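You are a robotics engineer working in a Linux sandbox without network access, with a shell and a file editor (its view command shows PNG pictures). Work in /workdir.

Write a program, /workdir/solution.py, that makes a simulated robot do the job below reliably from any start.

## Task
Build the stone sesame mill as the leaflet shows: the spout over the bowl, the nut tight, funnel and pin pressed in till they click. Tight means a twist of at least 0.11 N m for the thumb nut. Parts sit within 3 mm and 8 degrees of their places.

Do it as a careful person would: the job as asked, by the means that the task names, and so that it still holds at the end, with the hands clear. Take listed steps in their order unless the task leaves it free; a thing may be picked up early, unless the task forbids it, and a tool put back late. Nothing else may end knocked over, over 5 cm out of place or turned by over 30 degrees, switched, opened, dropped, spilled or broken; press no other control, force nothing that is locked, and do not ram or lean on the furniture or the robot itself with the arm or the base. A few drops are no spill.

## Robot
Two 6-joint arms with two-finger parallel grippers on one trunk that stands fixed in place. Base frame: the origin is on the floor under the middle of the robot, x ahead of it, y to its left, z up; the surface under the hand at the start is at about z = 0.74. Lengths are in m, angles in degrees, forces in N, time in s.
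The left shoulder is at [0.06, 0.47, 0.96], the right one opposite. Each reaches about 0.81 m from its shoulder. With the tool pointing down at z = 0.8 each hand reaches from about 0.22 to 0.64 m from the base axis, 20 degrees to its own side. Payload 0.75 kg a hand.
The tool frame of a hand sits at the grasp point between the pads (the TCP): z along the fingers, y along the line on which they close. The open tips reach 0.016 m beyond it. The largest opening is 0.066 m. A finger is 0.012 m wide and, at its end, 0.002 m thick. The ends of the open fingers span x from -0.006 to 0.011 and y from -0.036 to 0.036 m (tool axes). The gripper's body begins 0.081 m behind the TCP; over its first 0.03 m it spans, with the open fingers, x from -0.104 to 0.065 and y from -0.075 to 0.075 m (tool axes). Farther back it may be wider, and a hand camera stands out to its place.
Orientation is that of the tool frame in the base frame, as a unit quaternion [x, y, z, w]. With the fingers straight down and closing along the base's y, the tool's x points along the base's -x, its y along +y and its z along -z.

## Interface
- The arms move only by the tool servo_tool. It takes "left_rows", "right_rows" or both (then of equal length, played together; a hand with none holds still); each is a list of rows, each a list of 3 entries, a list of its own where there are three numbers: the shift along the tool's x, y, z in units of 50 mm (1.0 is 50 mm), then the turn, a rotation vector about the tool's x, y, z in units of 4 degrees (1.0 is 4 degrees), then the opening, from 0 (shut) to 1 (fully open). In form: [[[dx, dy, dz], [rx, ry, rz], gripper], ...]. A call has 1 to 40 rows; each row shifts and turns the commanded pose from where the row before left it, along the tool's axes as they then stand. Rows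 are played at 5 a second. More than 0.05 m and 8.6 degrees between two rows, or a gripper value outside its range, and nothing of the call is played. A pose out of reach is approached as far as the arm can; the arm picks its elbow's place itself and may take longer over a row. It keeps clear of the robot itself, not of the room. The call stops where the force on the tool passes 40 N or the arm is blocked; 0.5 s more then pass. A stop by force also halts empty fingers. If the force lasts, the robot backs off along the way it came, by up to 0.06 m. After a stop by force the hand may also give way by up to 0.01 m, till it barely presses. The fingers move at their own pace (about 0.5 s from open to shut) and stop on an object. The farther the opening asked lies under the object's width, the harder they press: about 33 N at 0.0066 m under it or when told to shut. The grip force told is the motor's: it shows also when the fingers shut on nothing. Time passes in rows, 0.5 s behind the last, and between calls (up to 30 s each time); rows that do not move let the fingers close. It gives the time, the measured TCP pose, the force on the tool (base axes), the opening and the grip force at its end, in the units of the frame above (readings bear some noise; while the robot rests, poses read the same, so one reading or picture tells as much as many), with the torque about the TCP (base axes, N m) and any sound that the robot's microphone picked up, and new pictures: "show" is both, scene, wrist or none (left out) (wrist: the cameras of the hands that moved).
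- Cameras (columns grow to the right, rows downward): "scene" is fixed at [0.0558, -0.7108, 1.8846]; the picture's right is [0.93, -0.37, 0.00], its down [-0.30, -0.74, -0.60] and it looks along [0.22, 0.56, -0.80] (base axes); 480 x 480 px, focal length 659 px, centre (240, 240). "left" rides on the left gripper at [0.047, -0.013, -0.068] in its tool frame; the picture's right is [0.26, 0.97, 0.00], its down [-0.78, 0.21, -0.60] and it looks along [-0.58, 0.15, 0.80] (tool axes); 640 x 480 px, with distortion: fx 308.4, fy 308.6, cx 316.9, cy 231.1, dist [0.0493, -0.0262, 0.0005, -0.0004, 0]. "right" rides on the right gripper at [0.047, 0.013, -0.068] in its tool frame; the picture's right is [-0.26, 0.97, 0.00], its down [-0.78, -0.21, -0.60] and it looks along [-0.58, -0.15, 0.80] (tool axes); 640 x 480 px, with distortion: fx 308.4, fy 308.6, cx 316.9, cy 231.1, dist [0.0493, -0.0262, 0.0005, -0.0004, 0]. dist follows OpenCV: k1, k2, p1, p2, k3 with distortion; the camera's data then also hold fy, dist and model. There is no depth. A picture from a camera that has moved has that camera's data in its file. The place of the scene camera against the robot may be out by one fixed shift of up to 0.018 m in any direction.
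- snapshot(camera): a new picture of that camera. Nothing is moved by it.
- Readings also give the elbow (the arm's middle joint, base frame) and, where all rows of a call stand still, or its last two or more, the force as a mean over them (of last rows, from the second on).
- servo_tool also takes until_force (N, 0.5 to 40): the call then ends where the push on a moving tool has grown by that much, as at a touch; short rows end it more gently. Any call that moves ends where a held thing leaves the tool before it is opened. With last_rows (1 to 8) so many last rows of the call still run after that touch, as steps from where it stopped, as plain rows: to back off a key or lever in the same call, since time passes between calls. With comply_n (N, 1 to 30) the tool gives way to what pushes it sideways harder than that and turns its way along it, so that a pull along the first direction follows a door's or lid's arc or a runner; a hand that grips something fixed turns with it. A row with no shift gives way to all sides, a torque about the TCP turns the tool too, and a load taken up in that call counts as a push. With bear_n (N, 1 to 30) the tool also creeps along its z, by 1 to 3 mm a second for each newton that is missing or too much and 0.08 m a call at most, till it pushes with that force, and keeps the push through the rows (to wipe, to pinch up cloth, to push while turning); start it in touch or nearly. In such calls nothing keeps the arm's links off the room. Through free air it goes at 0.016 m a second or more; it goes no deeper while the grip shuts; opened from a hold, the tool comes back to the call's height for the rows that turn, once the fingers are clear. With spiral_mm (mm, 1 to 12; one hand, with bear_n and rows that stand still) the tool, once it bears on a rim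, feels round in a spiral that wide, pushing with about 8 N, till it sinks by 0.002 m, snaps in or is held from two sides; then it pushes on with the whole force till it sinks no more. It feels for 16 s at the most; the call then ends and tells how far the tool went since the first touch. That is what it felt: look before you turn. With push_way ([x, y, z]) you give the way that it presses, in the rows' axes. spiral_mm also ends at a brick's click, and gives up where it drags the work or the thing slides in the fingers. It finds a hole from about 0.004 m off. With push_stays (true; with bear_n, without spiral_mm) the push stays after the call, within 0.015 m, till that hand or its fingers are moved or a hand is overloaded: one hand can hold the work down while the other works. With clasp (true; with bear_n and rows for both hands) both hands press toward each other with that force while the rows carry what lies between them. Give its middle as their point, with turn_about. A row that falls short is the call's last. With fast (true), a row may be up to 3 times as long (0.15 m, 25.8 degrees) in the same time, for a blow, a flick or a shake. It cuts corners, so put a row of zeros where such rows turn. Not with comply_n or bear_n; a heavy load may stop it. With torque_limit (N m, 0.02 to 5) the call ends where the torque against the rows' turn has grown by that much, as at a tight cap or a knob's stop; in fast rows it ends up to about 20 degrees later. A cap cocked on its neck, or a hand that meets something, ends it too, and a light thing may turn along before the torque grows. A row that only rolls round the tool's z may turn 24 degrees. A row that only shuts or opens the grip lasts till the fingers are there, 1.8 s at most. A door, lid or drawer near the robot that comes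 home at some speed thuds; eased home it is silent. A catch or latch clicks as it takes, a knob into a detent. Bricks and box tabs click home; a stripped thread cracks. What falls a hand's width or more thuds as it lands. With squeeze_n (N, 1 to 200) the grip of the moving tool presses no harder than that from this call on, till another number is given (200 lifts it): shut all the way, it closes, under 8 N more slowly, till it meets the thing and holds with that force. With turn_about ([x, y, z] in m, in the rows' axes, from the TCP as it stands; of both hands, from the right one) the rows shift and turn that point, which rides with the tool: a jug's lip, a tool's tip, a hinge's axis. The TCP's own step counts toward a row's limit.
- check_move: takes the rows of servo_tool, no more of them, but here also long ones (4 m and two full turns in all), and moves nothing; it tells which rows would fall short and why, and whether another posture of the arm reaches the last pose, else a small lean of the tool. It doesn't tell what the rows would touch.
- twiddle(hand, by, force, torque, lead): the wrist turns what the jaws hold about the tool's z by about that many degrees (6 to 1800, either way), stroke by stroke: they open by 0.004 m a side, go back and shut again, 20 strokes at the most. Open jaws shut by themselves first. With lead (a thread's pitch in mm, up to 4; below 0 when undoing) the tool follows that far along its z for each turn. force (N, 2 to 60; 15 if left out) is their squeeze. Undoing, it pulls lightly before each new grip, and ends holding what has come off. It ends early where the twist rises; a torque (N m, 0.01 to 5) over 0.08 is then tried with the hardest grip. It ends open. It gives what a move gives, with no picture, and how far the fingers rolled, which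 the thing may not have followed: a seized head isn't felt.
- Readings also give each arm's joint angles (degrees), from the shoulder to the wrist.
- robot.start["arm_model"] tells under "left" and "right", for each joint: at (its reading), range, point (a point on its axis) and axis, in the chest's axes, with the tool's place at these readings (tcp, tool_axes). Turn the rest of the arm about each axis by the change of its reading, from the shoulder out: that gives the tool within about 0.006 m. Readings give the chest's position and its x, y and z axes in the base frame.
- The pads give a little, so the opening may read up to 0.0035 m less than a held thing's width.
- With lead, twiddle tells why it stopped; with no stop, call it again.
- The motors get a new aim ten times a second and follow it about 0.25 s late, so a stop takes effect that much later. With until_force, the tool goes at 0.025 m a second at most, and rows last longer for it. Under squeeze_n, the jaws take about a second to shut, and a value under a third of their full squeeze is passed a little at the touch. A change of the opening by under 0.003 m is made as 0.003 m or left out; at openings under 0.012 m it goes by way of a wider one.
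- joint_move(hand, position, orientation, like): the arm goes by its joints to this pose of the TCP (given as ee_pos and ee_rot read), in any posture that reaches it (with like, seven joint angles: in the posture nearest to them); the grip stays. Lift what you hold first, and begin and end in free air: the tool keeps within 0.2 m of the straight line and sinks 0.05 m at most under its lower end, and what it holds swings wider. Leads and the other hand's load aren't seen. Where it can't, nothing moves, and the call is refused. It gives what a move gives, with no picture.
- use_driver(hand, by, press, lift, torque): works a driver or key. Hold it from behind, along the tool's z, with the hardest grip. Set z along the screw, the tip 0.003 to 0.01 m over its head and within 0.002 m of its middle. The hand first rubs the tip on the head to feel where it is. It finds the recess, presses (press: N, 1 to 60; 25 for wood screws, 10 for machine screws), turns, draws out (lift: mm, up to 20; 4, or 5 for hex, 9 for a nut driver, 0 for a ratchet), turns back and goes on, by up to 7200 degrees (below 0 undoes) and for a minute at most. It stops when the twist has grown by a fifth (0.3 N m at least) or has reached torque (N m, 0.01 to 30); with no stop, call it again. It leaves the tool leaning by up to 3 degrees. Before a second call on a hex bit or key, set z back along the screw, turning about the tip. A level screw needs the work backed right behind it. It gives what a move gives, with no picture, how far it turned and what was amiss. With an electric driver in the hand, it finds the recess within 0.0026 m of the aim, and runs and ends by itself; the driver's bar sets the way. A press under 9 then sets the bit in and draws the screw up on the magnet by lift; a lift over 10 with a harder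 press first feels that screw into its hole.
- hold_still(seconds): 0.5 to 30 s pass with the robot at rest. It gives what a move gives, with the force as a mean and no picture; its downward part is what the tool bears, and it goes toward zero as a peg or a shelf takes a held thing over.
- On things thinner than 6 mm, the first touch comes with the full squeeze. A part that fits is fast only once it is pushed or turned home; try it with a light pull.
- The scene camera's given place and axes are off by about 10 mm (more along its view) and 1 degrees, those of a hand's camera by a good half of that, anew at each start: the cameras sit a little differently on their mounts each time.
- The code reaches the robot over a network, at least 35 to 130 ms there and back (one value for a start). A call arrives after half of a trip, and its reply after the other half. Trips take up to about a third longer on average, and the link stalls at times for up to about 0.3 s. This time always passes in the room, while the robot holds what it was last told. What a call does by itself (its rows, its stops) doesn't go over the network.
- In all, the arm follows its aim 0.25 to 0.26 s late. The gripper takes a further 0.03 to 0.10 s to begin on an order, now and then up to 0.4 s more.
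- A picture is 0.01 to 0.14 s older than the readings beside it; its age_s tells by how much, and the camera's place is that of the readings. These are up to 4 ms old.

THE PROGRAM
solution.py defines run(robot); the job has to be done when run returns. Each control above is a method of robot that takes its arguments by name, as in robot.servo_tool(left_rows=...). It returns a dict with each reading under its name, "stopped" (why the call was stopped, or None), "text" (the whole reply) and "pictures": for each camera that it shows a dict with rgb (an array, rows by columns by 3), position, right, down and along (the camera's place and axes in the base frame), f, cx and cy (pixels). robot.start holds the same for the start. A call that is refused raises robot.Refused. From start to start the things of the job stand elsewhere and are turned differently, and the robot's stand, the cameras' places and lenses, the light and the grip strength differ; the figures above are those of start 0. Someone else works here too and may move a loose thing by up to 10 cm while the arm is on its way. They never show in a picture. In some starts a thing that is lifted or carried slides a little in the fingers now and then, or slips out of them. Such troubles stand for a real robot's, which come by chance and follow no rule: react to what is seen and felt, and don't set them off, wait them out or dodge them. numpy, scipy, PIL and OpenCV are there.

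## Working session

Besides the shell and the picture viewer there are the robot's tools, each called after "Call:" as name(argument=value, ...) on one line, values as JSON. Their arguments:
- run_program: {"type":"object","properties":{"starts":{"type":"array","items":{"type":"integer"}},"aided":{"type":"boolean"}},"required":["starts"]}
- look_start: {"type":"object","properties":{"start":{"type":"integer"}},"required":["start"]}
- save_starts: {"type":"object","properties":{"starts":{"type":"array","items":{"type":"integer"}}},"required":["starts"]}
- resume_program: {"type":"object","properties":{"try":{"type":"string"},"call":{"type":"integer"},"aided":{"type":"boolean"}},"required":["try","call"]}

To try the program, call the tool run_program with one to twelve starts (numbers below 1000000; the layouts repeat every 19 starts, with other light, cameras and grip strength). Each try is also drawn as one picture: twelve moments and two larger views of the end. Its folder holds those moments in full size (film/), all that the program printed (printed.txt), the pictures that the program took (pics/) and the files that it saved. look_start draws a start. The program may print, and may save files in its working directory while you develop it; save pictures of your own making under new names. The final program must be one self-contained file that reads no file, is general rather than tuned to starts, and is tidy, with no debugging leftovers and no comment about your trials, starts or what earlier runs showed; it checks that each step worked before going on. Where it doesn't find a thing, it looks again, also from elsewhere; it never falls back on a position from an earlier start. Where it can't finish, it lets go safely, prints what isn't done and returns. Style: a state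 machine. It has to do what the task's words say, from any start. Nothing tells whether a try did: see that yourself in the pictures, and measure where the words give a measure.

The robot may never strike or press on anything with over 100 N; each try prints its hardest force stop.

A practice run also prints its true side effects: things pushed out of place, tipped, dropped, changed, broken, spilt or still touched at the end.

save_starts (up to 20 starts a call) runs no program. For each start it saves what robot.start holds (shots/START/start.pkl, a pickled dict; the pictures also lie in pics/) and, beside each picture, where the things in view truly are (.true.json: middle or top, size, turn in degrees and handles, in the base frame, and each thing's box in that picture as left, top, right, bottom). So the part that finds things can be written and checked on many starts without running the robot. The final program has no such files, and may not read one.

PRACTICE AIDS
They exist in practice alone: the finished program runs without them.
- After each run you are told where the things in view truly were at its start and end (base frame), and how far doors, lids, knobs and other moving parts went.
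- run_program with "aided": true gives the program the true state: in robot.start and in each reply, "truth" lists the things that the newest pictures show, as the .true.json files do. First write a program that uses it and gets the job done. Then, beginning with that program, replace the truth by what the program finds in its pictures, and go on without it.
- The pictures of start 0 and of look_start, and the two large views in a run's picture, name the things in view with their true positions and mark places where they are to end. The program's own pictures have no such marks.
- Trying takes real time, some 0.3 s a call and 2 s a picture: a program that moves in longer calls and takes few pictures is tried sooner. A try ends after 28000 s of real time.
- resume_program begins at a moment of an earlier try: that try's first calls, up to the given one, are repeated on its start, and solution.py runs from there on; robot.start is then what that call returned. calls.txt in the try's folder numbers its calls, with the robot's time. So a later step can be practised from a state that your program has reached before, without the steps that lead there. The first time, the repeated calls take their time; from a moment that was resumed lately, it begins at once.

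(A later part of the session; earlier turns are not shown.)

```bash
cd /workdir; for s in 50 57 58 59 60 62; do echo "== $s"; awk '/^PICK handle pin/{f=1} f{print} /^TROUBLE|^VERIFY handle pin/{if(f){exit}}' runs/033_start$s/log.txt | grep -vE 'refit|^PICK|^CARRY' | cut -c1-250; done
```

```text
== 50
      down 14 lag [0.2 0.  1.1] dq [ 0.02 -0.07 -0.14 -0.06  0.31 -0.01] F [-7.4, -7.7, 4.3] M [-0.01, -0.06, 0.05] w 21.0 n 644
      down 0 lag [-0.3  1.3  0.3] dq [ 0.04 -0.08  0.1   0.27 -0.36 -0.48] F [0.5, 0.8, 4.7] M [-0.14, 0.21, -0.11] w 21.0 n 645
      shut lag [-0.4  0.6 -0.3] dq [ 0.05 -0.04  0.18  0.02 -0.37  0.09] F [-3.6, -2.4, 4.3] M [0.14, -0.3, 0.09] w 8.8 n 647
   in hand sup 0.69/0.71 [36.8 -0.2 16.7] moved [ 0.5  0.1 -0.1] [-0.1 -0.2  0.5] wide [ 0.6  0.2 -0.3] [-0.1 -0.4  0.5] w 8.8
      over lag [ 2.9 -2.7 -2.9] dq [-0.21  0.3  -0.26  0.89  0.19 -0.58] F [-4.8, -10.1, 3.0] M [0.04, 0.1, -0.08] w 8.8 n 651
   in hand sup 0.83/0.80 [36.8 -0.2 16.7] moved [0.5 0.1 0.2] [-0.1 -0.   0.6] wide [0.5 0.1 0.3] [-0.1  0.   0.6] w 8.8
ENTER handle pin n 653 t 1287
      down 14 lag [-0.3  1.1 -0.4] dq [-0.04 -0.07  0.03 -0.2  -0.51  0.21] F [0.6, 0.2, 4.2] M [0.0, 0.28, 0.13] w 8.8 n 654
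      down 0 lag [-0.5 -0.2 -0.9] dq [ 0.06  0.08  0.07 -0.    0.17  0.11] F [-6.2, -10.1, 4.1] M [0.0, 0.24, 0.11] w 8.8 n 655
      probe 0 0 h 8.4 lag [-0.   0.1  2.8] dq [ 0.05 -0.13 -0.04 -0.09  0.33 -0.27] F [-6.7, -12.3, 8.4] M [-0.09, 0.27, 0.11] w 8.8 n 656
LOWER handle pin n 656 t 1294
      h 8.2 stuck 1 lag [-0.1 -0.   6. ] dq [ 0.06 -0.4   0.09 -0.33  0.59 -0.01] F [-6.9, -11.0, 7.4] M [-0.09, 0.32, 0.09] w 8.8 n 657
PUSH handle pin n 657 t 1296
      push 4 sunk 0.2 lag [ 0.6  0.2 -1.8] dq [-0.14  0.09 -0.   -0.18 -0.44  0.03] F [5.8, 12.0, -2.5] M [0.09, -0.3, -0.24] w 8.8 n 658
      push 8 sunk 2.0 lag [ 1.3  0.7 -1.6] dq [-0.13  0.12 -0.4   0.56 -0.7  -0.38] F [-2.0, -5.2, 12.3] M [-0.05, -0.02, 0.13] w 8.8 n 659
   call 660 servo_tool ['heard: snap']
      push 11 sunk 3.5 lag [ 1.5  0.4 -4.9] dq [-0.25  0.28 -0.23  0.27 -1.08 -0.02] F [-1.1, -2.1, 11.8] M [0.05, -0.41, -0.16] w 8.8 n 660
      pushed h -0.4 lag [ 1.5  0.4 -4.9] dq [-0.25  0.28 -0.23  0.27 -1.08 -0.02] F [-1.1, -2.1, 11.8] M [0.05, -0.41, -0.16] w 8.8 n 660
   in hand sup 0.25/0.22 [36.8 -0.2 16.7] moved [-0.3 -0.1  0.2] [-0.  -0.3  0.2] wide [-0.1 -0.3  0. ] [0.1 2.7 0.2] w 8.8
   swivelled sup 0.30 [-12.8  -0.9 -31.8] [ 0.  57.8  0.1]
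TROUBLE the handle pin has slid in the fingers
== 57
      down 14 lag [-0.3  0.5  0.7] dq [ 0.04 -0.22  0.28  0.11 -0.36 -0.24] F [1.9, 1.1, 4.6] M [-0.13, 0.21, 0.01] w 20.9 n 663
      down 0 lag [-2.  -2.  -2.5] dq [-0.06  0.22  0.12  0.01  0.36 -0.3 ] F [-5.2, -3.0, 4.4] M [-0.16, 0.18, 0.04] w 20.9 n 664
      down 14 lag [ 2.  -0.2  1.4] dq [-0.07  0.03 -0.39 -0.3   0.27  0.36] F [-0.7, -0.6, 4.7] M [-0.21, 0.18, 0.05] w 20.9 n 666
      down 0 lag [2.5 0.5 0.7] dq [-0.01  0.08 -0.3  -0.38 -0.17  0.44] F [2.7, 1.3, 4.5] M [-0.19, 0.14, 0.04] w 20.9 n 667
      down 14 lag [0.5 0.9 0. ] dq [-0.02  0.15 -0.28  0.2   0.15 -0.28] F [1.9, 1.0, 4.4] M [-0.17, 0.17, 0.07] w 20.9 n 669
      down 0 lag [ 0.1 -0.9 -0.6] dq [-0.13  0.1  -0.06  0.11  0.16 -0.27] F [-3.1, -2.2, 3.6] M [-0.23, 0.14, 0.06] w 20.9 n 670
      shut lag [ 0.8  0.  -0.9] dq [-0.11  0.07  0.13  0.23 -0.49 -0.37] F [3.5, 2.1, 4.8] M [-0.16, 0.21, 0.03] w 10.4 n 672
   in hand sup 0.00/0.00 [ 7.9  0.  11.7] moved [0. 0. 0.] [0. 0. 0.] wide [0. 0. 0.] [0. 0. 0.] w 10.4
   swivelled sup 0.10 [-9.5 -0.3 -7.7] [-0.3 78.1 -0.1]
      over lag [ 0.5  0.4 -0.2] dq [-0.03  0.01  0.05  0.03 -0.29  0.15] F [8.6, 8.9, -6.6] M [0.19, -0.04, -0.01] w 10.4 n 675
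   in hand sup 0.00/0.00 [ 7.9  0.  11.7] moved [0. 0. 0.] [0. 0. 0.] wide [0. 0. 0.] [0. 0. 0.] w 10.4
   swivelled sup 0.13 [-7.9 -0.4 -6.9] [-0.  75.4 -0. ]
LOWER handle pin n 676 t 1270
      h 21.3 stuck 0 lag [-0.3  0.7  1.5] dq [ 0.07 -0.22  0.01  0.09  0.07 -0.41] F [1.8, 1.8, 4.2] M [-0.14, 0.23, -0.07] w 10.4 n 677
      h 0.4 stuck 0 lag [-0.4  0.7  1.1] dq [ 0.06 -0.19  0.07  0.16 -0.02 -0.48] F [1.3, 1.7, 3.8] M [-0.12, 0.23, -0.04] w 10.4 n 678
RELEASE handle pin n 678 t 1272
      eased lag [-0.5  0.5  0.8] dq [ 0.08 -0.18  0.12  0.05 -0.1  -0.44] F [0.2, 0.8, 4.4] M [-0.08, 0.14, -0.06] w 10.4 n 679
CHOOSE handle pin n 681 t 1275
LOCATE handle pin n 681 t 1275
   inspect handle pin right sup 0.45 moved [-0.1 -0.2 -1.4] tilt 96 yaw 179.6  hover -1.1 [ 0.3579 -0.1742  0.7542] [0.358, -0.171, 0.756] -61.0
PLAN handle pin n 685 t 1279
   move 5.6 right True lean 73 [-13.    0.   41.1]
AIM handle pin n 685 t 1280
   runner turned by -1.0
      down 14 lag [ 1.2 -0.3  1.1] dq [-0.11 -0.24  0.13 -0.04 -0.21  0.31] F [0.8, 1.2, 4.6] M [-0.2, 0.19, 0.12] w 20.9 n 694
      down 0 lag [-1.7 -2.  -0.8] dq [-0.14  0.07  0.22  0.12  0.33 -0.1 ] F [-5.3, -5.3, 5.0] M [-0.21, 0.14, 0.12] w 20.9 n 695
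      down 14 lag [1.6 0.1 1.5] dq [-0.06 -0.26  0.03 -0.12 -0.2   0.32] F [0.5, -0.2, 3.2] M [-0.22, 0.21, 0.05] w 20.9 n 697
      down 0 lag [-0.3 -0.1  0.3] dq [-0.05 -0.02  0.03  0.15  0.11 -0.24] F [-0.4, -1.0, 4.2] M [-0.21, 0.18, 0.08] w 20.9 n 698
      shut lag [-0.5 -0.   0.1] dq [-0.07 -0.01  0.07  0.25  0.06 -0.26] F [-5.0, -3.7, 5.3] M [0.05, -0.18, 0.05] w 8.6 n 700
   in hand sup 0.63/0.66 [36.1  0.4 25.3] moved [ 0.4 -0.5 -1. ] [-0.   0.3  0.1] wide [-0.4 -1.   4. ] [-0.   3.1 -0.1] w 8.6
      over lag [-3.5 -0.5 -5. ] dq [ 0.3   0.02  0.83 -0.2   0.01  1.04] F [-3.9, -10.8, 2.0] M [-0.02, 0.05, -0.23] w 8.6 n 703
   in hand sup 0.63/0.58 [36.1  0.4 25.3] moved [ 0.6 -0.6 -1.5] [ 0.   1.1 -0. ] wide [ 0.6 -0.5 -1.8] [ 0.   0.3 -0.1] w 8.6
ENTER handle pin n 705 t 1306
      down 14 lag [-2.2  2.4  0.4] dq [ 0.22 -0.03 -0.22  0.38 -0.24 -0.63] F [0.2, 0.8, 3.3] M [0.07, 0.22, 0.16] w 8.6 n 706
      down 0 lag [-1.2  0.7 -1. ] dq [ 0.13  0.1  -0.03  0.07  0.04 -0.08] F [-0.6, 0.0, 3.5] M [0.06, 0.26, 0.06] w 8.6 n 707
      down 14 lag [-0.5 -0.6 -0.2] dq [ 0.04 -0.1   0.18  0.07  0.08  0.11] F [0.0, -0.9, 4.0] M [0.03, 0.2, 0.1] w 8.6 n 709
      down 0 lag [-0.4 -0.3 -0.4] dq [ 0.04 -0.01 -0.    0.27  0.04 -0.17] F [-1.8, -2.9, 3.5] M [0.05, 0.22, 0.04] w 8.6 n 710
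      probe 0 0 h 8.4 lag [-0.2  0.2  2.9] dq [ 0.02 -0.31 -0.03  0.23 -0.02 -0.63] F [-2.2, -3.3, 8.0] M [-0.03, 0.26, 0.1] w 8.6 n 711
LOWER handle pin n 711 t 1318
      h 8.1 stuck 1 lag [-0.   0.6  6. ] dq [ 0.04 -0.53 -0.07  0.06  0.06 -0.59] F [-1.7, -4.1, 7.6] M [-0.06, 0.29, 0.11] w 8.6 n 712
PUSH handle pin n 712 t 1320
      push 4 sunk 0.1 lag [ 0.1  0.1 -1.7] dq [-0.07  0.05  0.27 -0.42 -0.3   0.91] F [5.0, 15.7, -2.3] M [-0.02, -0.31, -0.13] w 8.6 n 713
      push 8 sunk 1.8 lag [ 0.4  0.1 -1.6] dq [-0.15 -0.07  0.31 -0.2  -0.6   0.75] F [-0.2, -1.4, 12.3] M [0.05, -0.27, -0.24] w 8.6 n 714
   call 715 servo_tool ['heard: snap']
      push 11 sunk 3.4 lag [ 0.4  0.2 -4.6] dq [-0.22  0.09  0.41 -0.19 -0.98  0.79] F [1.5, 4.8, 14.0] M [0.07, -0.14, -0.23] w 8.6 n 715
      pushed h -0.1 lag [ 0.4  0.2 -4.6] dq [-0.22  0.09  0.41 -0.19 -0.98  0.79] F [1.5, 4.8, 14.0] M [0.07, -0.14, -0.23] w 8.6 n 715
   in hand sup 0.29/0.32 [36.1  0.4 25.3] moved [ 0.2 -0.7 -0.6] [-0.   0.2 -0. ] wide [ 0.4 -0.4 -2. ] [-0.   0.3 -0. ] w 8.6
   swivelled sup 0.32 [ 0.4 -0.4 -2. ] [-0.   0.3 -0. ]
RELEASE handle pin n 716 t 1326
      eased lag [ 0.4 -0.7  1.3] dq [-0.06 -0.22  0.45 -0.76  0.01  0.79] F [1.3, -1.2, 3.0] M [0.1, -0.06, -0.04] w 8.6 n 717
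VERIFY handle pin n 719 t 1330
== 58
      down 14 lag [ 0.8 -0.5  0.4] dq [-0.09  0.07 -0.2   0.05  0.15 -0.14] F [2.3, 0.6, 5.5] M [-0.03, 0.28, 0.12] w 20.8 n 700
      down 0 lag [ 0.8 -0.7  1.1] dq [-0.11 -0.04 -0.16 -0.02  0.16 -0.08] F [1.7, -0.2, 5.1] M [-0.06, 0.29, 0.15] w 20.8 n 701
      shut lag [ 0.5 -0.6  0.7] dq [-0.08 -0.04 -0.08 -0.03  0.06 -0.05] F [2.5, -0.2, 5.2] M [0.07, 0.25, 0.08] w 8.6 n 703
   in hand sup 0.87/0.86 [13.7  0.1 41.8] moved [-0.4  0.4  0.2] [ 0. -0. -0.] wide [-0.3  0.4  0.1] [-0.2  0.1  0.1] w 8.6
      over lag [-4.9  2.6 -7.4] dq [ 0.41  0.54  0.22  0.29  0.36 -0.31] F [-14.9, -13.3, -3.1] M [0.2, -0.08, 0.0] w 8.6 n 706
   in hand sup 0.57/0.52 [13.7  0.1 41.8] moved [-0.3  0.5 -0. ] [-0.3 -0.   0.1] wide [-0.3  0.3  0.1] [ 0.1 -0.1 -0. ] w 8.6
ENTER handle pin n 708 t 1383
      down 14 lag [-0.9  2.9  0.3] dq [ 0.17  0.07 -0.12  0.32 -0.21 -0.21] F [0.9, 2.1, 4.2] M [-0.11, 0.25, -0.01] w 8.6 n 709
      down 0 lag [-0.3  1.3  0.6] dq [ 0.18  0.28 -0.67 -0.24  0.62  0.46] F [2.3, 1.7, 4.9] M [-0.1, 0.31, 0.01] w 8.6 n 710
      down 14 lag [-0.8  0.6 -3.9] dq [ 0.18  0.41 -0.06 -0.28  0.09  0.  ] F [-2.7, -1.5, 2.7] M [-0.21, 0.07, -0.02] w 8.6 n 712
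      down 0 lag [0.6 1.  2.3] dq [ 0.07  0.05 -0.49 -0.1   0.27 -0.07] F [1.3, 1.1, 4.3] M [-0.3, 0.13, 0.0] w 8.6 n 713
      down 14 lag [ 0.9 -0.7 -0. ] dq [-0.12  0.01  0.    0.02 -0.08 -0.2 ] F [3.2, 2.2, 3.8] M [-0.24, 0.14, -0.02] w 8.6 n 715
      down 0 lag [ 1.2 -0.9 -0.1] dq [-0.13 -0.12  0.29 -0.03 -0.44 -0.05] F [2.5, 2.8, 3.8] M [-0.22, 0.16, 0.0] w 8.6 n 716
      probe 0 0 h 7.8 lag [ 0.3 -0.1  2.3] dq [-0.04 -0.19 -0.07  0.05  0.09  0.08] F [1.1, 1.0, 8.2] M [-0.17, 0.34, -0.01] w 8.6 n 717
LOWER handle pin n 717 t 1402
      h 6.2 stuck 1 lag [1.1 0.5 4.2] dq [-0.04 -0.19 -0.4   0.04  0.22  0.09] F [2.2, 1.0, 7.9] M [-0.17, 0.36, 0.01] w 8.6 n 718
PUSH handle pin n 718 t 1404
      push 4 sunk 0.0 lag [-0.4 -0.   0.2] dq [ 0.03 -0.   -0.08 -0.04  0.21  0.05] F [-3.1, -3.6, -3.6] M [0.34, -0.25, -0.03] w 8.6 n 719
      push 8 sunk -0.2 lag [-1.2 -1.1 -0.4] dq [ 0.    0.08 -0.21 -0.03  0.76  0.01] F [0.6, -0.5, 1.5] M [0.29, -0.31, 0.04] w 8.6 n 720
      push 11 sunk 0.4 lag [-2.5 -2.6 -1.2] dq [-0.02 -0.18  0.38 -0.06  0.64  0.1 ] F [12.8, 10.5, 11.0] M [-0.12, 0.05, -0.02] w 8.6 n 721
      push 14 sunk 1.6 lag [-3.3 -3.5 -5.1] dq [-0.05  0.03  0.68 -0.05  0.52  0.07] F [5.8, 5.0, 17.7] M [-0.07, 0.17, -0.02] w 8.6 n 722
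      push 17 sunk 6.8 lag [-3.7 -4.  -7. ] dq [-0.11  0.34  0.39  0.13  1.    0.13] F [-3.3, -3.0, 14.9] M [0.29, -0.43, -0.01] w 8.6 n 723
      pushed h -7.6 lag [-3.7 -4.  -7. ] dq [-0.11  0.34  0.39  0.13  1.    0.13] F [-3.3, -3.0, 14.9] M [0.29, -0.43, -0.01] w 8.6 n 723
   in hand sup 0.13/0.21 [13.7  0.1 41.8] moved [-0.5 -1.6  0.2] [ 0.3 -0.7 -0.1] wide [-1.6 -1.7  1.2] [-1.  -8.9 -0.7] w 8.6
   swivelled sup 0.30 [-22.6  -0.   -5.8] [ -0.3 -51.8   0.4]
TROUBLE the handle pin has slid in the fingers
== 59
      down 14 lag [-0.9 -1.5  0.7] dq [-0.18 -0.41  0.64  0.07 -0.54  0.12] F [2.0, 0.8, 4.2] M [-0.12, 0.34, -0.08] w 21.1 n 813
      down 0 lag [-2.9 -2.1 -0.1] dq [-0.03 -0.32  0.65 -0.19 -0.   -0.  ] F [-4.2, -2.5, 4.7] M [-0.12, 0.3, -0.08] w 21.1 n 814
      down 14 lag [1.  1.7 0.8] dq [ 0.08 -0.09  0.03  0.05 -0.45 -0.19] F [1.2, 0.8, 5.0] M [-0.12, 0.28, -0.11] w 21.1 n 816
      down 0 lag [-1.1  0.7  0.3] dq [ 0.07  0.   -0.16  0.42  0.49 -0.32] F [-0.1, -0.4, 4.3] M [-0.11, 0.27, -0.12] w 21.1 n 817
      shut lag [-0.9  0.4  0.1] dq [ 0.04 -0.01 -0.06  0.3   0.3  -0.33] F [-2.3, -1.1, 5.2] M [-0.08, 0.15, -0.09] w 8.8 n 819
   in hand sup 0.73/0.72 [38.   0.2 17.5] moved [-0.   0.6  0.3] [-0.  -0.2  0.2] wide [-0.   0.6  0.3] [-0.  -0.1  0.3] w 8.8
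      over lag [-4.   4.2 -8.5] dq [ 0.23  0.28  0.29 -0.03 -1.37  0.44] F [-2.9, -3.9, 2.6] M [0.03, 0.29, 0.13] w 8.8 n 823
   in hand sup 0.78/0.78 [38.   0.2 17.5] moved [0.  0.4 0.6] [-0. -0.  0.] wide [0.  0.4 0.6] [-0.   0.1  0.1] w 8.8
ENTER handle pin n 825 t 1544
      down 14 lag [-2.2  1.4 -2.9] dq [ 0.2   0.11  0.16  0.05 -0.19  0.11] F [0.9, 0.2, 4.0] M [-0.01, 0.31, 0.15] w 8.8 n 826
      down 0 lag [-1.5  0.9 -2.1] dq [ 0.15  0.15  0.1  -0.14  0.04  0.12] F [-6.3, -9.2, 4.4] M [0.02, 0.3, 0.11] w 8.8 n 827
      down 14 lag [-0.8  0.8 -0.1] dq [ 0.1  -0.06 -0.05  0.33 -0.18 -0.16] F [-6.5, -10.1, 4.2] M [-0.04, 0.32, 0.17] w 8.8 n 829
      down 0 lag [-0.8  0.5  1.9] dq [ 0.07 -0.28  0.11  0.11 -0.16  0.18] F [-4.9, -6.5, 4.6] M [0.02, 0.36, 0.17] w 8.8 n 830
      probe 0 0 h 8.1 lag [-0.4 -0.1  2.6] dq [-0.08 -0.49  0.4  -0.37 -0.33  0.15] F [-6.7, -10.5, 8.4] M [-0.06, 0.34, 0.16] w 8.8 n 831
LOWER handle pin n 831 t 1555
      h 7.8 stuck 1 lag [0.2 0.8 5.6] dq [-0.06 -0.4   0.1  -0.76  0.15  0.19] F [-8.8, -10.5, 8.5] M [-0.12, 0.34, 0.13] w 8.8 n 832
PUSH handle pin n 832 t 1557
      push 4 sunk 0.2 lag [ 0.6  0.4 -1.4] dq [-0.12  0.1  -0.08 -0.2  -0.42  0.14] F [7.9, 9.1, -2.2] M [0.13, -0.46, -0.2] w 8.8 n 833
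      push 8 sunk 1.6 lag [ 0.8 -0.1 -1.4] dq [-0.19 -0.07  0.05 -0.04 -0.73  0.28] F [0.1, 1.5, 11.8] M [0.13, -0.34, -0.15] w 8.8 n 834
   call 835 servo_tool ['heard: snap']
      push 11 sunk 3.0 lag [ 1.1  0.2 -4.2] dq [-0.31  0.07  0.08 -0.26 -1.21  0.35] F [-2.9, -2.6, 13.2] M [0.13, -0.3, -0.2] w 8.8 n 835
      pushed h 0.3 lag [ 1.1  0.2 -4.2] dq [-0.31  0.07  0.08 -0.26 -1.21  0.35] F [-2.9, -2.6, 13.2] M [0.13, -0.3, -0.2] w 8.8 n 835
   in hand sup 0.27/0.24 [38.   0.2 17.5] moved [-0.   0.3 -0.3] [-0.   0.9 -0.1] wide [-1.1  0.2  2.4] [-0.1 -2.   0.3] w 8.8
   swivelled sup 0.48 [-26.8  -0.4  33.8] [  0.6 -65.3  -0.2]
TROUBLE the handle pin has slid in the fingers
== 60
      down 14 lag [0.1 0.6 0.9] dq [-0.09 -0.13  0.03  0.42  0.04 -0.43] F [2.1, 0.3, 4.0] M [-0.14, 0.29, 0.12] w 20.8 n 570
      down 0 lag [-0.1 -1.1 -0.6] dq [-0.09  0.01  0.14 -0.12 -0.17  0.01] F [1.7, -0.2, 4.5] M [-0.11, 0.26, 0.13] w 20.8 n 571
      shut lag [-0.1 -0.9 -0.7] dq [-0.17  0.03  0.16  0.18 -0.2  -0.38] F [0.4, -0.8, 5.1] M [-0.06, 0.12, 0.12] w 8.6 n 573
   in hand sup 0.82/0.81 [37.5 -0.1 16.9] moved [-0.4  0.1  0.7] [-0.  -0.4  0.1] wide [-0.5  0.   0.9] [-0.  -0.3  0.1] w 8.6
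      over lag [-2.6  1.3 -3. ] dq [ 0.37  0.25 -0.07  0.53  0.04  0.22] F [-3.0, -7.9, 2.9] M [0.0, 0.16, -0.06] w 8.6 n 576
   in hand sup 0.86/0.86 [37.5 -0.1 16.9] moved [-0.5 -0.   0.8] [ 0.  -0.1 -0. ] wide [-0.8 -0.2  1.7] [ 0.  -0.9 -0.1] w 8.6
ENTER handle pin n 578 t 1159
      down 14 lag [-2.8  1.9  0.3] dq [ 0.24 -0.01  0.25 -0.75  0.14  0.65] F [0.7, 1.8, 4.0] M [-0.03, 0.33, 0.09] w 8.6 n 579
      down 0 lag [-1.6  0.5 -0.1] dq [ 0.18 -0.04  0.12  0.01  0.06 -0.08] F [-3.9, -8.3, 4.5] M [-0.06, 0.35, 0.08] w 8.6 n 580
      down 14 lag [-1.   0.   0.1] dq [ 0.09 -0.07  0.18 -0.14  0.11  0.21] F [-0.5, 0.0, 4.8] M [-0.02, 0.34, 0.13] w 8.6 n 582
      down 0 lag [-0.4 -0.4 -0.7] dq [ 0.09  0.06 -0.02  0.34  0.11 -0.27] F [-3.8, -7.7, 4.7] M [-0.05, 0.31, 0.06] w 8.6 n 583
      probe 0 0 h 8.6 lag [1.  0.8 3.1] dq [-0.02 -0.22 -0.37  0.44 -0.18 -0.75] F [-6.3, -11.2, 10.1] M [-0.18, 0.3, 0.05] w 8.6 n 584
LOWER handle pin n 584 t 1171
      h 8.6 stuck 1 lag [1.3 0.8 6.4] dq [-0.05 -0.39 -0.3   0.01  0.28 -0.32] F [-4.8, -9.7, 9.2] M [-0.14, 0.33, 0.08] w 8.6 n 585
PUSH handle pin n 585 t 1173
      push 4 sunk 0.2 lag [ 1.8  0.4 -1.8] dq [-0.3   0.06 -0.15 -0.13 -0.81  0.07] F [4.3, 8.5, -4.4] M [0.13, -0.42, -0.11] w 8.6 n 586
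      push 8 sunk 2.0 lag [ 2.2  0.2 -2.1] dq [-0.32  0.09 -0.22  0.01 -0.84  0.31] F [-3.5, -8.2, 14.1] M [-0.12, 0.06, 0.16] w 8.6 n 587
   call 588 servo_tool ['heard: snap']
      push 11 sunk 4.1 lag [ 2.8  0.4 -3.5] dq [-0.47 -0.04 -0.19  0.1  -1.64  0.04] F [-2.2, -3.6, 14.7] M [0.08, -0.46, -0.26] w 8.6 n 588
      pushed h 0.6 lag [ 2.8  0.4 -3.5] dq [-0.47 -0.04 -0.19  0.1  -1.64  0.04] F [-2.2, -3.6, 14.7] M [0.08, -0.46, -0.26] w 8.6 n 588
   in hand sup 0.16/0.23 [37.5 -0.1 16.9] moved [ 0.2 -0.3 -0.2] [ 0.   0.7 -0.4] wide [-4.3 -0.1 -1.9] [-0.   4.6  0. ] w 8.6
   swivelled sup 0.47 [-35.7  -0.8  26.4] [  0.4 -80.2   0.1]
TROUBLE the handle pin has slid in the fingers
== 62
      down 14 lag [ 0.8 -1.1  0.7] dq [-0.13 -0.   -0.18 -0.12  0.37  0.21] F [-1.4, -1.7, 3.7] M [-0.22, 0.21, 0.02] w 21.3 n 593
      down 0 lag [ 1.4 -0.3  1.7] dq [-0.08 -0.08 -0.26 -0.2   0.32  0.27] F [0.9, 0.0, 4.1] M [-0.29, 0.24, 0.05] w 21.3 n 594
      down 14 lag [ 0.2 -1.3  1. ] dq [-0.06 -0.45  0.7  -0.22 -0.76  0.28] F [2.2, 1.8, 4.8] M [-0.23, 0.22, 0.06] w 21.3 n 596
      down 0 lag [-2.8 -2.9 -0.6] dq [ 0.02 -0.15  0.37 -0.29  0.57  0.07] F [-8.8, -7.0, 8.0] M [-0.29, 0.2, -0.01] w 20.9 n 597
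      down 14 lag [2.8 2.7 0.4] dq [ 0.02  0.35 -0.72  0.1  -0.03 -0.06] F [3.0, 1.2, 3.7] M [-0.23, 0.27, 0.08] w 21.3 n 599
      down 0 lag [0.2 0.8 0.4] dq [ 0.06 -0.1   0.13  0.01 -0.34  0.  ] F [2.3, 1.6, 4.8] M [-0.26, 0.22, 0.04] w 21.3 n 600
      shut lag [0.2 0.7 0.2] dq [ 0.05 -0.08  0.15  0.01 -0.37 -0.01] F [1.3, -0.8, 5.4] M [-0.08, 0.13, 0.02] w 8.7 n 602
   in hand sup 0.58/0.63 [-29.7  -0.   13.1] moved [-0.7 -0.4 -0.1] [ 0.  -0.4  0.1] wide [-1.1 -0.5 -1.5] [ 0.1 -3.9 -0.3] w 8.7
      over lag [-1.5  0.3 -8.4] dq [ 0.2   0.37  0.09  1.12 -0.62 -0.88] F [-5.1, -8.6, 3.0] M [0.04, 0.13, -0.05] w 8.7 n 606
   in hand sup 0.65/0.70 [-29.7  -0.   13.1] moved [ 1.3 -0.3 -0.3] [0.  0.6 0. ] wide [ 1.5 -0.2  0.3] [0.  2.4 0.1] w 8.7
ENTER handle pin n 608 t 1229
      down 14 lag [-0.4  0.9 -1.1] dq [ 0.01  0.16 -0.05 -0.38 -0.04 -0.07] F [-8.1, -11.4, 4.4] M [-0.14, 0.16, 0.22] w 8.7 n 609
      down 0 lag [-0.6 -0.1 -0.5] dq [ 0.02 -0.11  0.18  0.06 -0.15 -0.14] F [-6.6, -10.8, 4.8] M [-0.09, 0.32, 0.07] w 8.7 n 610
      probe 0 0 h 8.6 lag [0.5 0.9 3.1] dq [-0.09 -0.32 -0.07 -0.19 -0.48  0.11] F [-5.7, -8.2, 8.1] M [-0.06, 0.28, 0.12] w 8.7 n 611
LOWER handle pin n 611 t 1236
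      h 8.3 stuck 1 lag [0.7 1.3 6.2] dq [ 0.02 -0.31 -0.34  0.04  0.06 -0.23] F [-6.1, -8.2, 7.5] M [-0.17, 0.36, 0.08] w 8.7 n 612
PUSH handle pin n 612 t 1238
      push 4 sunk 0.1 lag [ 0.1  0.6 -1.9] dq [-0.06  0.07 -0.08 -0.02 -0.56  0.24] F [7.6, 14.2, -3.9] M [0.25, -0.33, -0.25] w 8.7 n 613
      push 8 sunk 2.0 lag [ 0.8  0.7 -1.8] dq [-0.14 -0.06 -0.14  0.22 -1.09  0.24] F [-3.5, -6.5, 12.3] M [0.04, -0.16, -0.1] w 8.7 n 614
   call 615 servo_tool ['heard: snap']
      push 11 sunk 3.8 lag [ 1.1  0.8 -4. ] dq [-0.26 -0.04 -0.07  0.01 -1.65  0.28] F [-2.3, -1.9, 14.4] M [0.19, -0.24, -0.28] w 8.7 n 615
      pushed h 0.2 lag [ 1.1  0.8 -4. ] dq [-0.26 -0.04 -0.07  0.01 -1.65  0.28] F [-2.3, -1.9, 14.4] M [0.19, -0.24, -0.28] w 8.7 n 615
   in hand sup 0.53/0.60 [-29.7  -0.   13.1] moved [ 1.4 -0.2 -0.4] [-0.   0.9 -0.3] wide [1.9 0.1 0.1] [-0.1  3.9 -0.1] w 8.7
RELEASE handle pin n 616 t 1245
      eased lag [0.1 0.6 0.9] dq [-0.09 -0.02  0.01 -0.61 -0.04  0.58] F [-2.1, -5.0, 4.8] M [-0.11, 0.36, 0.08] w 8.7 n 617
VERIFY handle pin n 619 t 1249
```

```bash
cd /workdir; for s in 51 54 55; do echo "== $s"; grep 'find funnel' runs/033_start$s/log.txt | cut -c1-250; awk '/^LOCATE funnel/{f=1} f{print}' runs/033_start$s/log.txt | head -14 | cut -c1-250; done; echo; echo == 53; grep -E 'find (thumb|catch)' runs/033_start53/log.txt;  awk '/^LOCATE catch pan/{f=1} /^LOCATE furr/{f=0} f{print}' runs/033_start53/log.txt | cut -c1-250;  awk '/^LOCATE thumb nut/{f=1} f{print}' runs/033_start53/log.txt | head -24 | cut -c1-250
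```

```text
== 51
   find funnel [([0.425, -0.241, 0.759], 0.341, 0.54, 0.318)] [0.426, -0.238, 0.76]
LOCATE funnel n 598 t 1256
   inspect funnel right sup 0.42 moved [-0.4 -0.7  0.3] tilt 70 yaw 114.4  hover 0.2 [ 0.4246 -0.2414  0.7594] [0.425, -0.238, 0.76] -156.0
PLAN funnel n 603 t 1265
TROUBLE no grasp takes the funnel to its place
RECOVER funnel n 603 t 1269
CHOOSE funnel n 604 t 1272
LOCATE funnel n 604 t 1272
   inspect funnel right sup 0.45 moved [ 0.2  0.1 -0.2] tilt 70 yaw 115.0  hover -0.0 [ 0.4248 -0.2413  0.7592] [0.425, -0.238, 0.76] -156.0
PLAN funnel n 609 t 1279
TROUBLE no grasp takes the funnel to its place
RECOVER funnel n 609 t 1283
CHOOSE funnel n 609 t 1283
LOCATE funnel n 609 t 1283
   inspect funnel right sup 0.44 moved [-0.1 -0.2  0.3] tilt 70 yaw 114.3  hover 0.2 [ 0.4248 -0.2416  0.7595] [0.425, -0.238, 0.76] -156.0
== 54
   find funnel [([0.608, 0.034, 0.758], 0.197, 0.16, 0.069)] [0.625, 0.031, 0.752]
LOCATE funnel n 497 t 1062
   inspect funnel left sup 0.24 moved [ 1.  -0.8 -1.9] tilt 57 yaw 80.4  hover 0.6 [0.6089 0.0329 0.7564] [0.625, 0.031, 0.752] -107.0
   seek funnel [([0.606, 0.055, 0.763], 0.318, 0.11, 0.063)]
   inspect funnel left sup 0.21 moved [  7.3  -4.8 -11.2] tilt 72 yaw -77.4  hover -1.0 [0.6132 0.05   0.752 ] [0.625, 0.031, 0.752] -107.0
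   seek funnel [([0.627, 0.031, 0.753], 0.195, 0.55, 0.242)]
   inspect funnel left sup 0.46 moved [-0.2  0.8  0.8] tilt 71 yaw 162.1  hover 0.7 [0.627  0.0318 0.7535] [0.625, 0.031, 0.752] -107.0
PLAN funnel n 547 t 1144
TROUBLE no grasp takes the funnel to its place
RECOVER funnel n 547 t 1144
CHOOSE funnel n 548 t 1145
LOCATE funnel n 548 t 1145
   inspect funnel left sup 0.51 moved [ 0.2  0.1 -0.1] tilt 71 yaw 162.6  hover 0.8 [0.6272 0.0319 0.7534] [0.625, 0.031, 0.752] -107.0
PLAN funnel n 550 t 1147
TROUBLE no grasp takes the funnel to its place
== 55
   find funnel [([0.5, -0.401, 0.754], 0.25, 0.71, 0.356)] [0.5, -0.401, 0.752]
LOCATE funnel n 522 t 1134
   inspect funnel right sup 0.54 moved [-0.2  0.2  0.8] tilt 71 yaw 112.4  hover 1.8 [ 0.4997 -0.4007  0.755 ] [0.5, -0.401, 0.752] -158.0
PLAN funnel n 527 t 1144
TROUBLE no grasp takes the funnel to its place
RECOVER funnel n 527 t 1148
CHOOSE funnel n 528 t 1151
LOCATE funnel n 528 t 1152
   inspect funnel right sup 0.47 moved [ 0.1  0.  -0.3] tilt 71 yaw 112.5  hover 1.6 [ 0.4998 -0.4007  0.7548] [0.5, -0.401, 0.752] -158.0
PLAN funnel n 533 t 1160
TROUBLE no grasp takes the funnel to its place
RECOVER funnel n 533 t 1165
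CHOOSE funnel n 533 t 1165
LOCATE funnel n 533 t 1165
   inspect funnel right sup 0.49 moved [ 0.1  0.1 -0. ] tilt 71 yaw 112.7  hover 1.6 [ 0.4999 -0.4006  0.7547] [0.5, -0.401, 0.752] -158.0

== 53
   find catch pan [([0.359, 0.198, 0.756], 0.739, 0.54, 0.464)] [0.359, 0.211, 0.756]
   find thumb nut [([0.562, -0.194, 0.758], 0.838, 0.36, 0.326)] [0.561, -0.197, 0.756]
LOCATE catch pan n 98 t 273
   inspect catch pan left sup 0.44 moved [-0.  -0.1  0.9] tilt 1 yaw -167.2  hover -0.9 [0.3592 0.1983 0.7574] [0.359, 0.211, 0.756] 102.0
PLAN catch pan n 103 t 283
   move 5.7 left True lean 35 [-4.3 -3.6 26.2]
AIM catch pan n 103 t 283
   refit base sup 0.49 n 191 moved [-0.3 -0.   0.5] [0.  0.1 0. ]
PICK catch pan n 107 t 291
   refit base sup 0.36 n 130 moved [-0.3  0.4  0.2] [ 0.1 -0.1 -0. ]
   refit catch pan sup 0.73 n 117 moved [-0.1 -0.2 -0.4] [ 1.  -0.6 -0.3]
   refit catch pan sup 0.49 n 523 moved [ 0.  -0.  -0.3] [ 0.8 -0.5 -0.2]
      down 14 lag [0.1 0.1 0.7] dq [ 0.08 -0.23  0.31 -0.34 -0.27  0.25] F [-1.0, 0.9, 4.2] M [-0.01, 0.24, -0.16] w 51.1 n 112
      down 0 lag [-0.  -0.2  0.6] dq [ 0.06  0.12 -0.29  0.06  0.53 -0.51] F [-6.4, 4.7, 4.5] M [0.04, 0.18, -0.19] w 51.1 n 113
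   refit catch pan sup 0.44 n 614 moved [-0.1  0.   0.1] [ 0.8 -0.2 -0.3]
      shut lag [ 0.8 -0.7  0.1] dq [ 0.05  0.29 -0.51  0.03  0.52 -0.51] F [-8.2, 4.0, 6.2] M [0.1, -0.26, 0.2] w 39.2 n 115
   in hand sup 0.75/0.70 [10.7  0.1 24.5] moved [-0.9  0.   0.6] [ 0.2 -0.1  0.3] wide [-0.9  0.   0.7] [ 0.1 -0.1  0.3] w 39.2
CARRY catch pan n 117 t 306
      over lag [ 0.9 -0.6 -0.9] dq [ 0.06  0.23 -0.19 -0.17 -0.14  0.3 ] F [-11.3, 11.7, -3.1] M [-0.07, 0.05, 0.03] w 39.2 n 118
   in hand sup 0.67/0.72 [10.7  0.1 24.5] moved [-0.8 -0.   0.6] [ 0.2 -0.   0.3] wide [-1.   0.2  1.1] [ 0.5 -0.1  1.1] w 39.2
   refit base sup 0.36 n 130 moved [-0.2  0.8  0.5] [ 0.1 -0.  -0.2]
ENTER catch pan n 120 t 314
      down 14 lag [-0.4 -0.7 -1.3] dq [ 0.04  0.07  0.15 -0.48 -0.29  0.3 ] F [1.6, -2.4, 2.6] M [0.24, 0.09, -0.03] w 39.2 n 121
      down 0 lag [-0.1 -0.3  1.7] dq [-0.   -0.26  0.27 -0.12 -0.38  0.11] F [0.4, -0.2, 3.3] M [0.12, 0.22, -0.03] w 39.2 n 122
      down 14 lag [-0.4  0.1 -3.2] dq [-0.07  0.23  0.09  0.22  0.01 -0.25] F [3.3, -3.6, 2.6] M [0.19, 0.21, 0.02] w 39.2 n 124
      down 0 lag [-0.2 -0.3  2.7] dq [-0.09 -0.19 -0.13  0.25  0.15 -0.31] F [0.9, -0.1, 2.6] M [0.27, 0.09, -0.04] w 39.2 n 125
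      down 14 lag [-0.8 -1.  -2.4] dq [-0.07  0.33 -0.25 -0.19  0.25  0.25] F [3.0, -3.7, 2.7] M [0.25, 0.13, -0.01] w 39.2 n 127
      down 0 lag [-1.1 -1.4  1.5] dq [-0.08 -0.11 -0.03 -0.35 -0.03  0.49] F [1.6, -0.8, 2.7] M [0.11, 0.25, 0.02] w 39.2 n 128
      probe 0 0 h 95.6 lag [-1.   0.5 -2.3] dq [-0.09  0.28 -0.33  0.3   0.78 -0.18] F [0.2, -0.6, 3.4] M [0.16, 0.19, -0.01] w 39.2 n 129
LOWER catch pan n 129 t 326
      h 75.4 stuck 0 lag [-0.2 -1.1  1.8] dq [-0.03  0.11 -0.6  -0.2   0.63  0.24] F [0.9, -0.9, 2.1] M [0.25, 0.11, -0.04] w 39.2 n 130
      h 54.8 stuck 0 lag [-0.6 -0.8  1.4] dq [-0.03  0.04 -0.45 -0.35  0.64  0.48] F [0.7, -0.6, 3.1] M [0.26, 0.14, -0.05] w 39.2 n 131
      h 35.9 stuck 0 lag [ 0.3 -0.4  3.1] dq [ 0.   -0.18 -0.27 -0.03  0.38 -0.14] F [0.9, -0.8, 2.5] M [0.13, 0.22, 0.02] w 39.2 n 132
      h 16.9 stuck 0 lag [ 0.3 -0.4  3. ] dq [ 0.01 -0.22 -0.12 -0.08  0.18 -0.19] F [1.5, -1.7, 2.7] M [0.19, 0.14, 0.0] w 39.2 n 133
      h -0.8 stuck 0 lag [ 0.3 -0.9  4.2] dq [ 0.   -0.33 -0.13 -0.22  0.19  0.04] F [-3.1, 3.3, 5.4] M [0.23, 0.17, -0.04] w 39.2 n 134
RELEASE catch pan n 134 t 335
      eased lag [ 0.5 -1.2  1. ] dq [ 0.01  0.05 -0.18 -0.31 -0.13  0.03] F [3.0, -2.2, 3.6] M [-0.23, -0.19, -0.03] w 39.2 n 135
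VERIFY catch pan n 137 t 339
   refit catch pan sup 0.45 n 417 moved [-0.8  0.2 -0.9] [-0.3  0.1 -0.7]
   TRUTH base [0.496, -0.047, 0.826] -89.0 0 | catch pan [ -0. -14.  74.] yaw -90 tilt 0
CHOOSE catch pan n 142 t 345
LOCATE thumb nut n 278 t 607
   inspect thumb nut right sup 0.32 moved [0.1 0.2 0.4] tilt 0 yaw -0.0  hover -0.9 [ 0.5622 -0.1939  0.7584] [0.561, -0.197, 0.756] -101.0
   seek thumb nut [([0.562, -0.194, 0.758], 0.83, 0.41, 0.373)]
   inspect thumb nut right sup 0.30 moved [0.1 0.2 0.3] tilt 0 yaw -0.2  hover -1.0 [ 0.5621 -0.1939  0.7584] [0.561, -0.197, 0.756] -101.0
   seek thumb nut [([0.425, 0.059, 0.75], 0.087, 0.24, 0.071), ([0.559, 0.064, 0.755], 0.07, 0.19, 0.05), ([0.239, 0.543, 0.759], 0.046, 0.23, 0.049), ([0.572, -0.143, 0.757], 0.112, 0.11, 0.036)]
   inspect thumb nut left sup 0.19 moved [-1.  -0.   8.5] tilt 95 yaw 0.6  hover 0.9 [0.4241 0.0587 0.7584] [0.561, -0.197, 0.756] -101.0
TROUBLE the thumb nut isn't found
RECOVER thumb nut n 337 t 709
CHOOSE thumb nut n 338 t 710
FIND_MILL thumb nut n 338 t 710
   refit base sup 0.44 n 150 moved [ 0.1 -0.2  0.2] [-0.1  0.   0.1]
CHOOSE thumb nut n 389 t 793
LOCATE thumb nut n 389 t 793
   on seat sup 0.14 [ 0.6 -1.5 -2.5] tilt 0.9
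   inspect thumb nut right sup 0.15 moved [-1.2  2.4 -4.5] tilt 15 yaw -89.2  hover 151.1 [ 0.4925 -0.0069  0.9035] [0.561, -0.197, 0.756] -101.0
   seek thumb nut [([0.567, -0.143, 0.757], 0.051, 0.2, 0.046), ([0.497, -0.168, 0.759], 0.049, 0.18, 0.039), ([0.57, -0.112, 0.754], 0.05, 0.15, 0.034), ([0.583, -0.032, 0.76], 0.039, 0.15, 0.029)]
   seek thumb nut [([0.238, -0.071, 0.747], 0.063, 0.36, 0.091), ([0.239, -0.102, 0.748], 0.045, 0.34, 0.072), ([0.238, 0.07, 0.749], 0.039, 0.29, 0.058), ([0.559, 0.064, 0.755], 0.07, 0.19, 0.051)]
   inspect thumb nut right sup 0.14 moved [ 2.4 -3.1  6.3] tilt 56 yaw 179.7  hover -3.3 [ 0.2408 -0.0744  0.753 ] [0.561, -0.197, 0.756] -101.0
   inspect thumb nut right sup 0.14 moved [-4.2 -0.7  4.6] tilt 102 yaw -0.6  hover -5.9 [ 0.2348 -0.1029  0.7525] [0.561, -0.197, 0.756] -101.0
   inspect thumb nut left sup 0.15 moved [-3.9  1.1  4.6] tilt 90 yaw 179.7  hover -4.0 [0.2338 0.0711 0.7533] [0.561, -0.197, 0.756] -101.0
   inspect thumb nut left sup 0.20 moved [0.2 1.9 0.9] tilt 90 yaw 21.0  hover -1.9 [0.5587 0.0661 0.7555] [0.561, -0.197, 0.756] -101.0
TROUBLE the thumb nut isn't found
RECOVER thumb nut n 461 t 920
CHOOSE thumb nut n 462 t 921
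```

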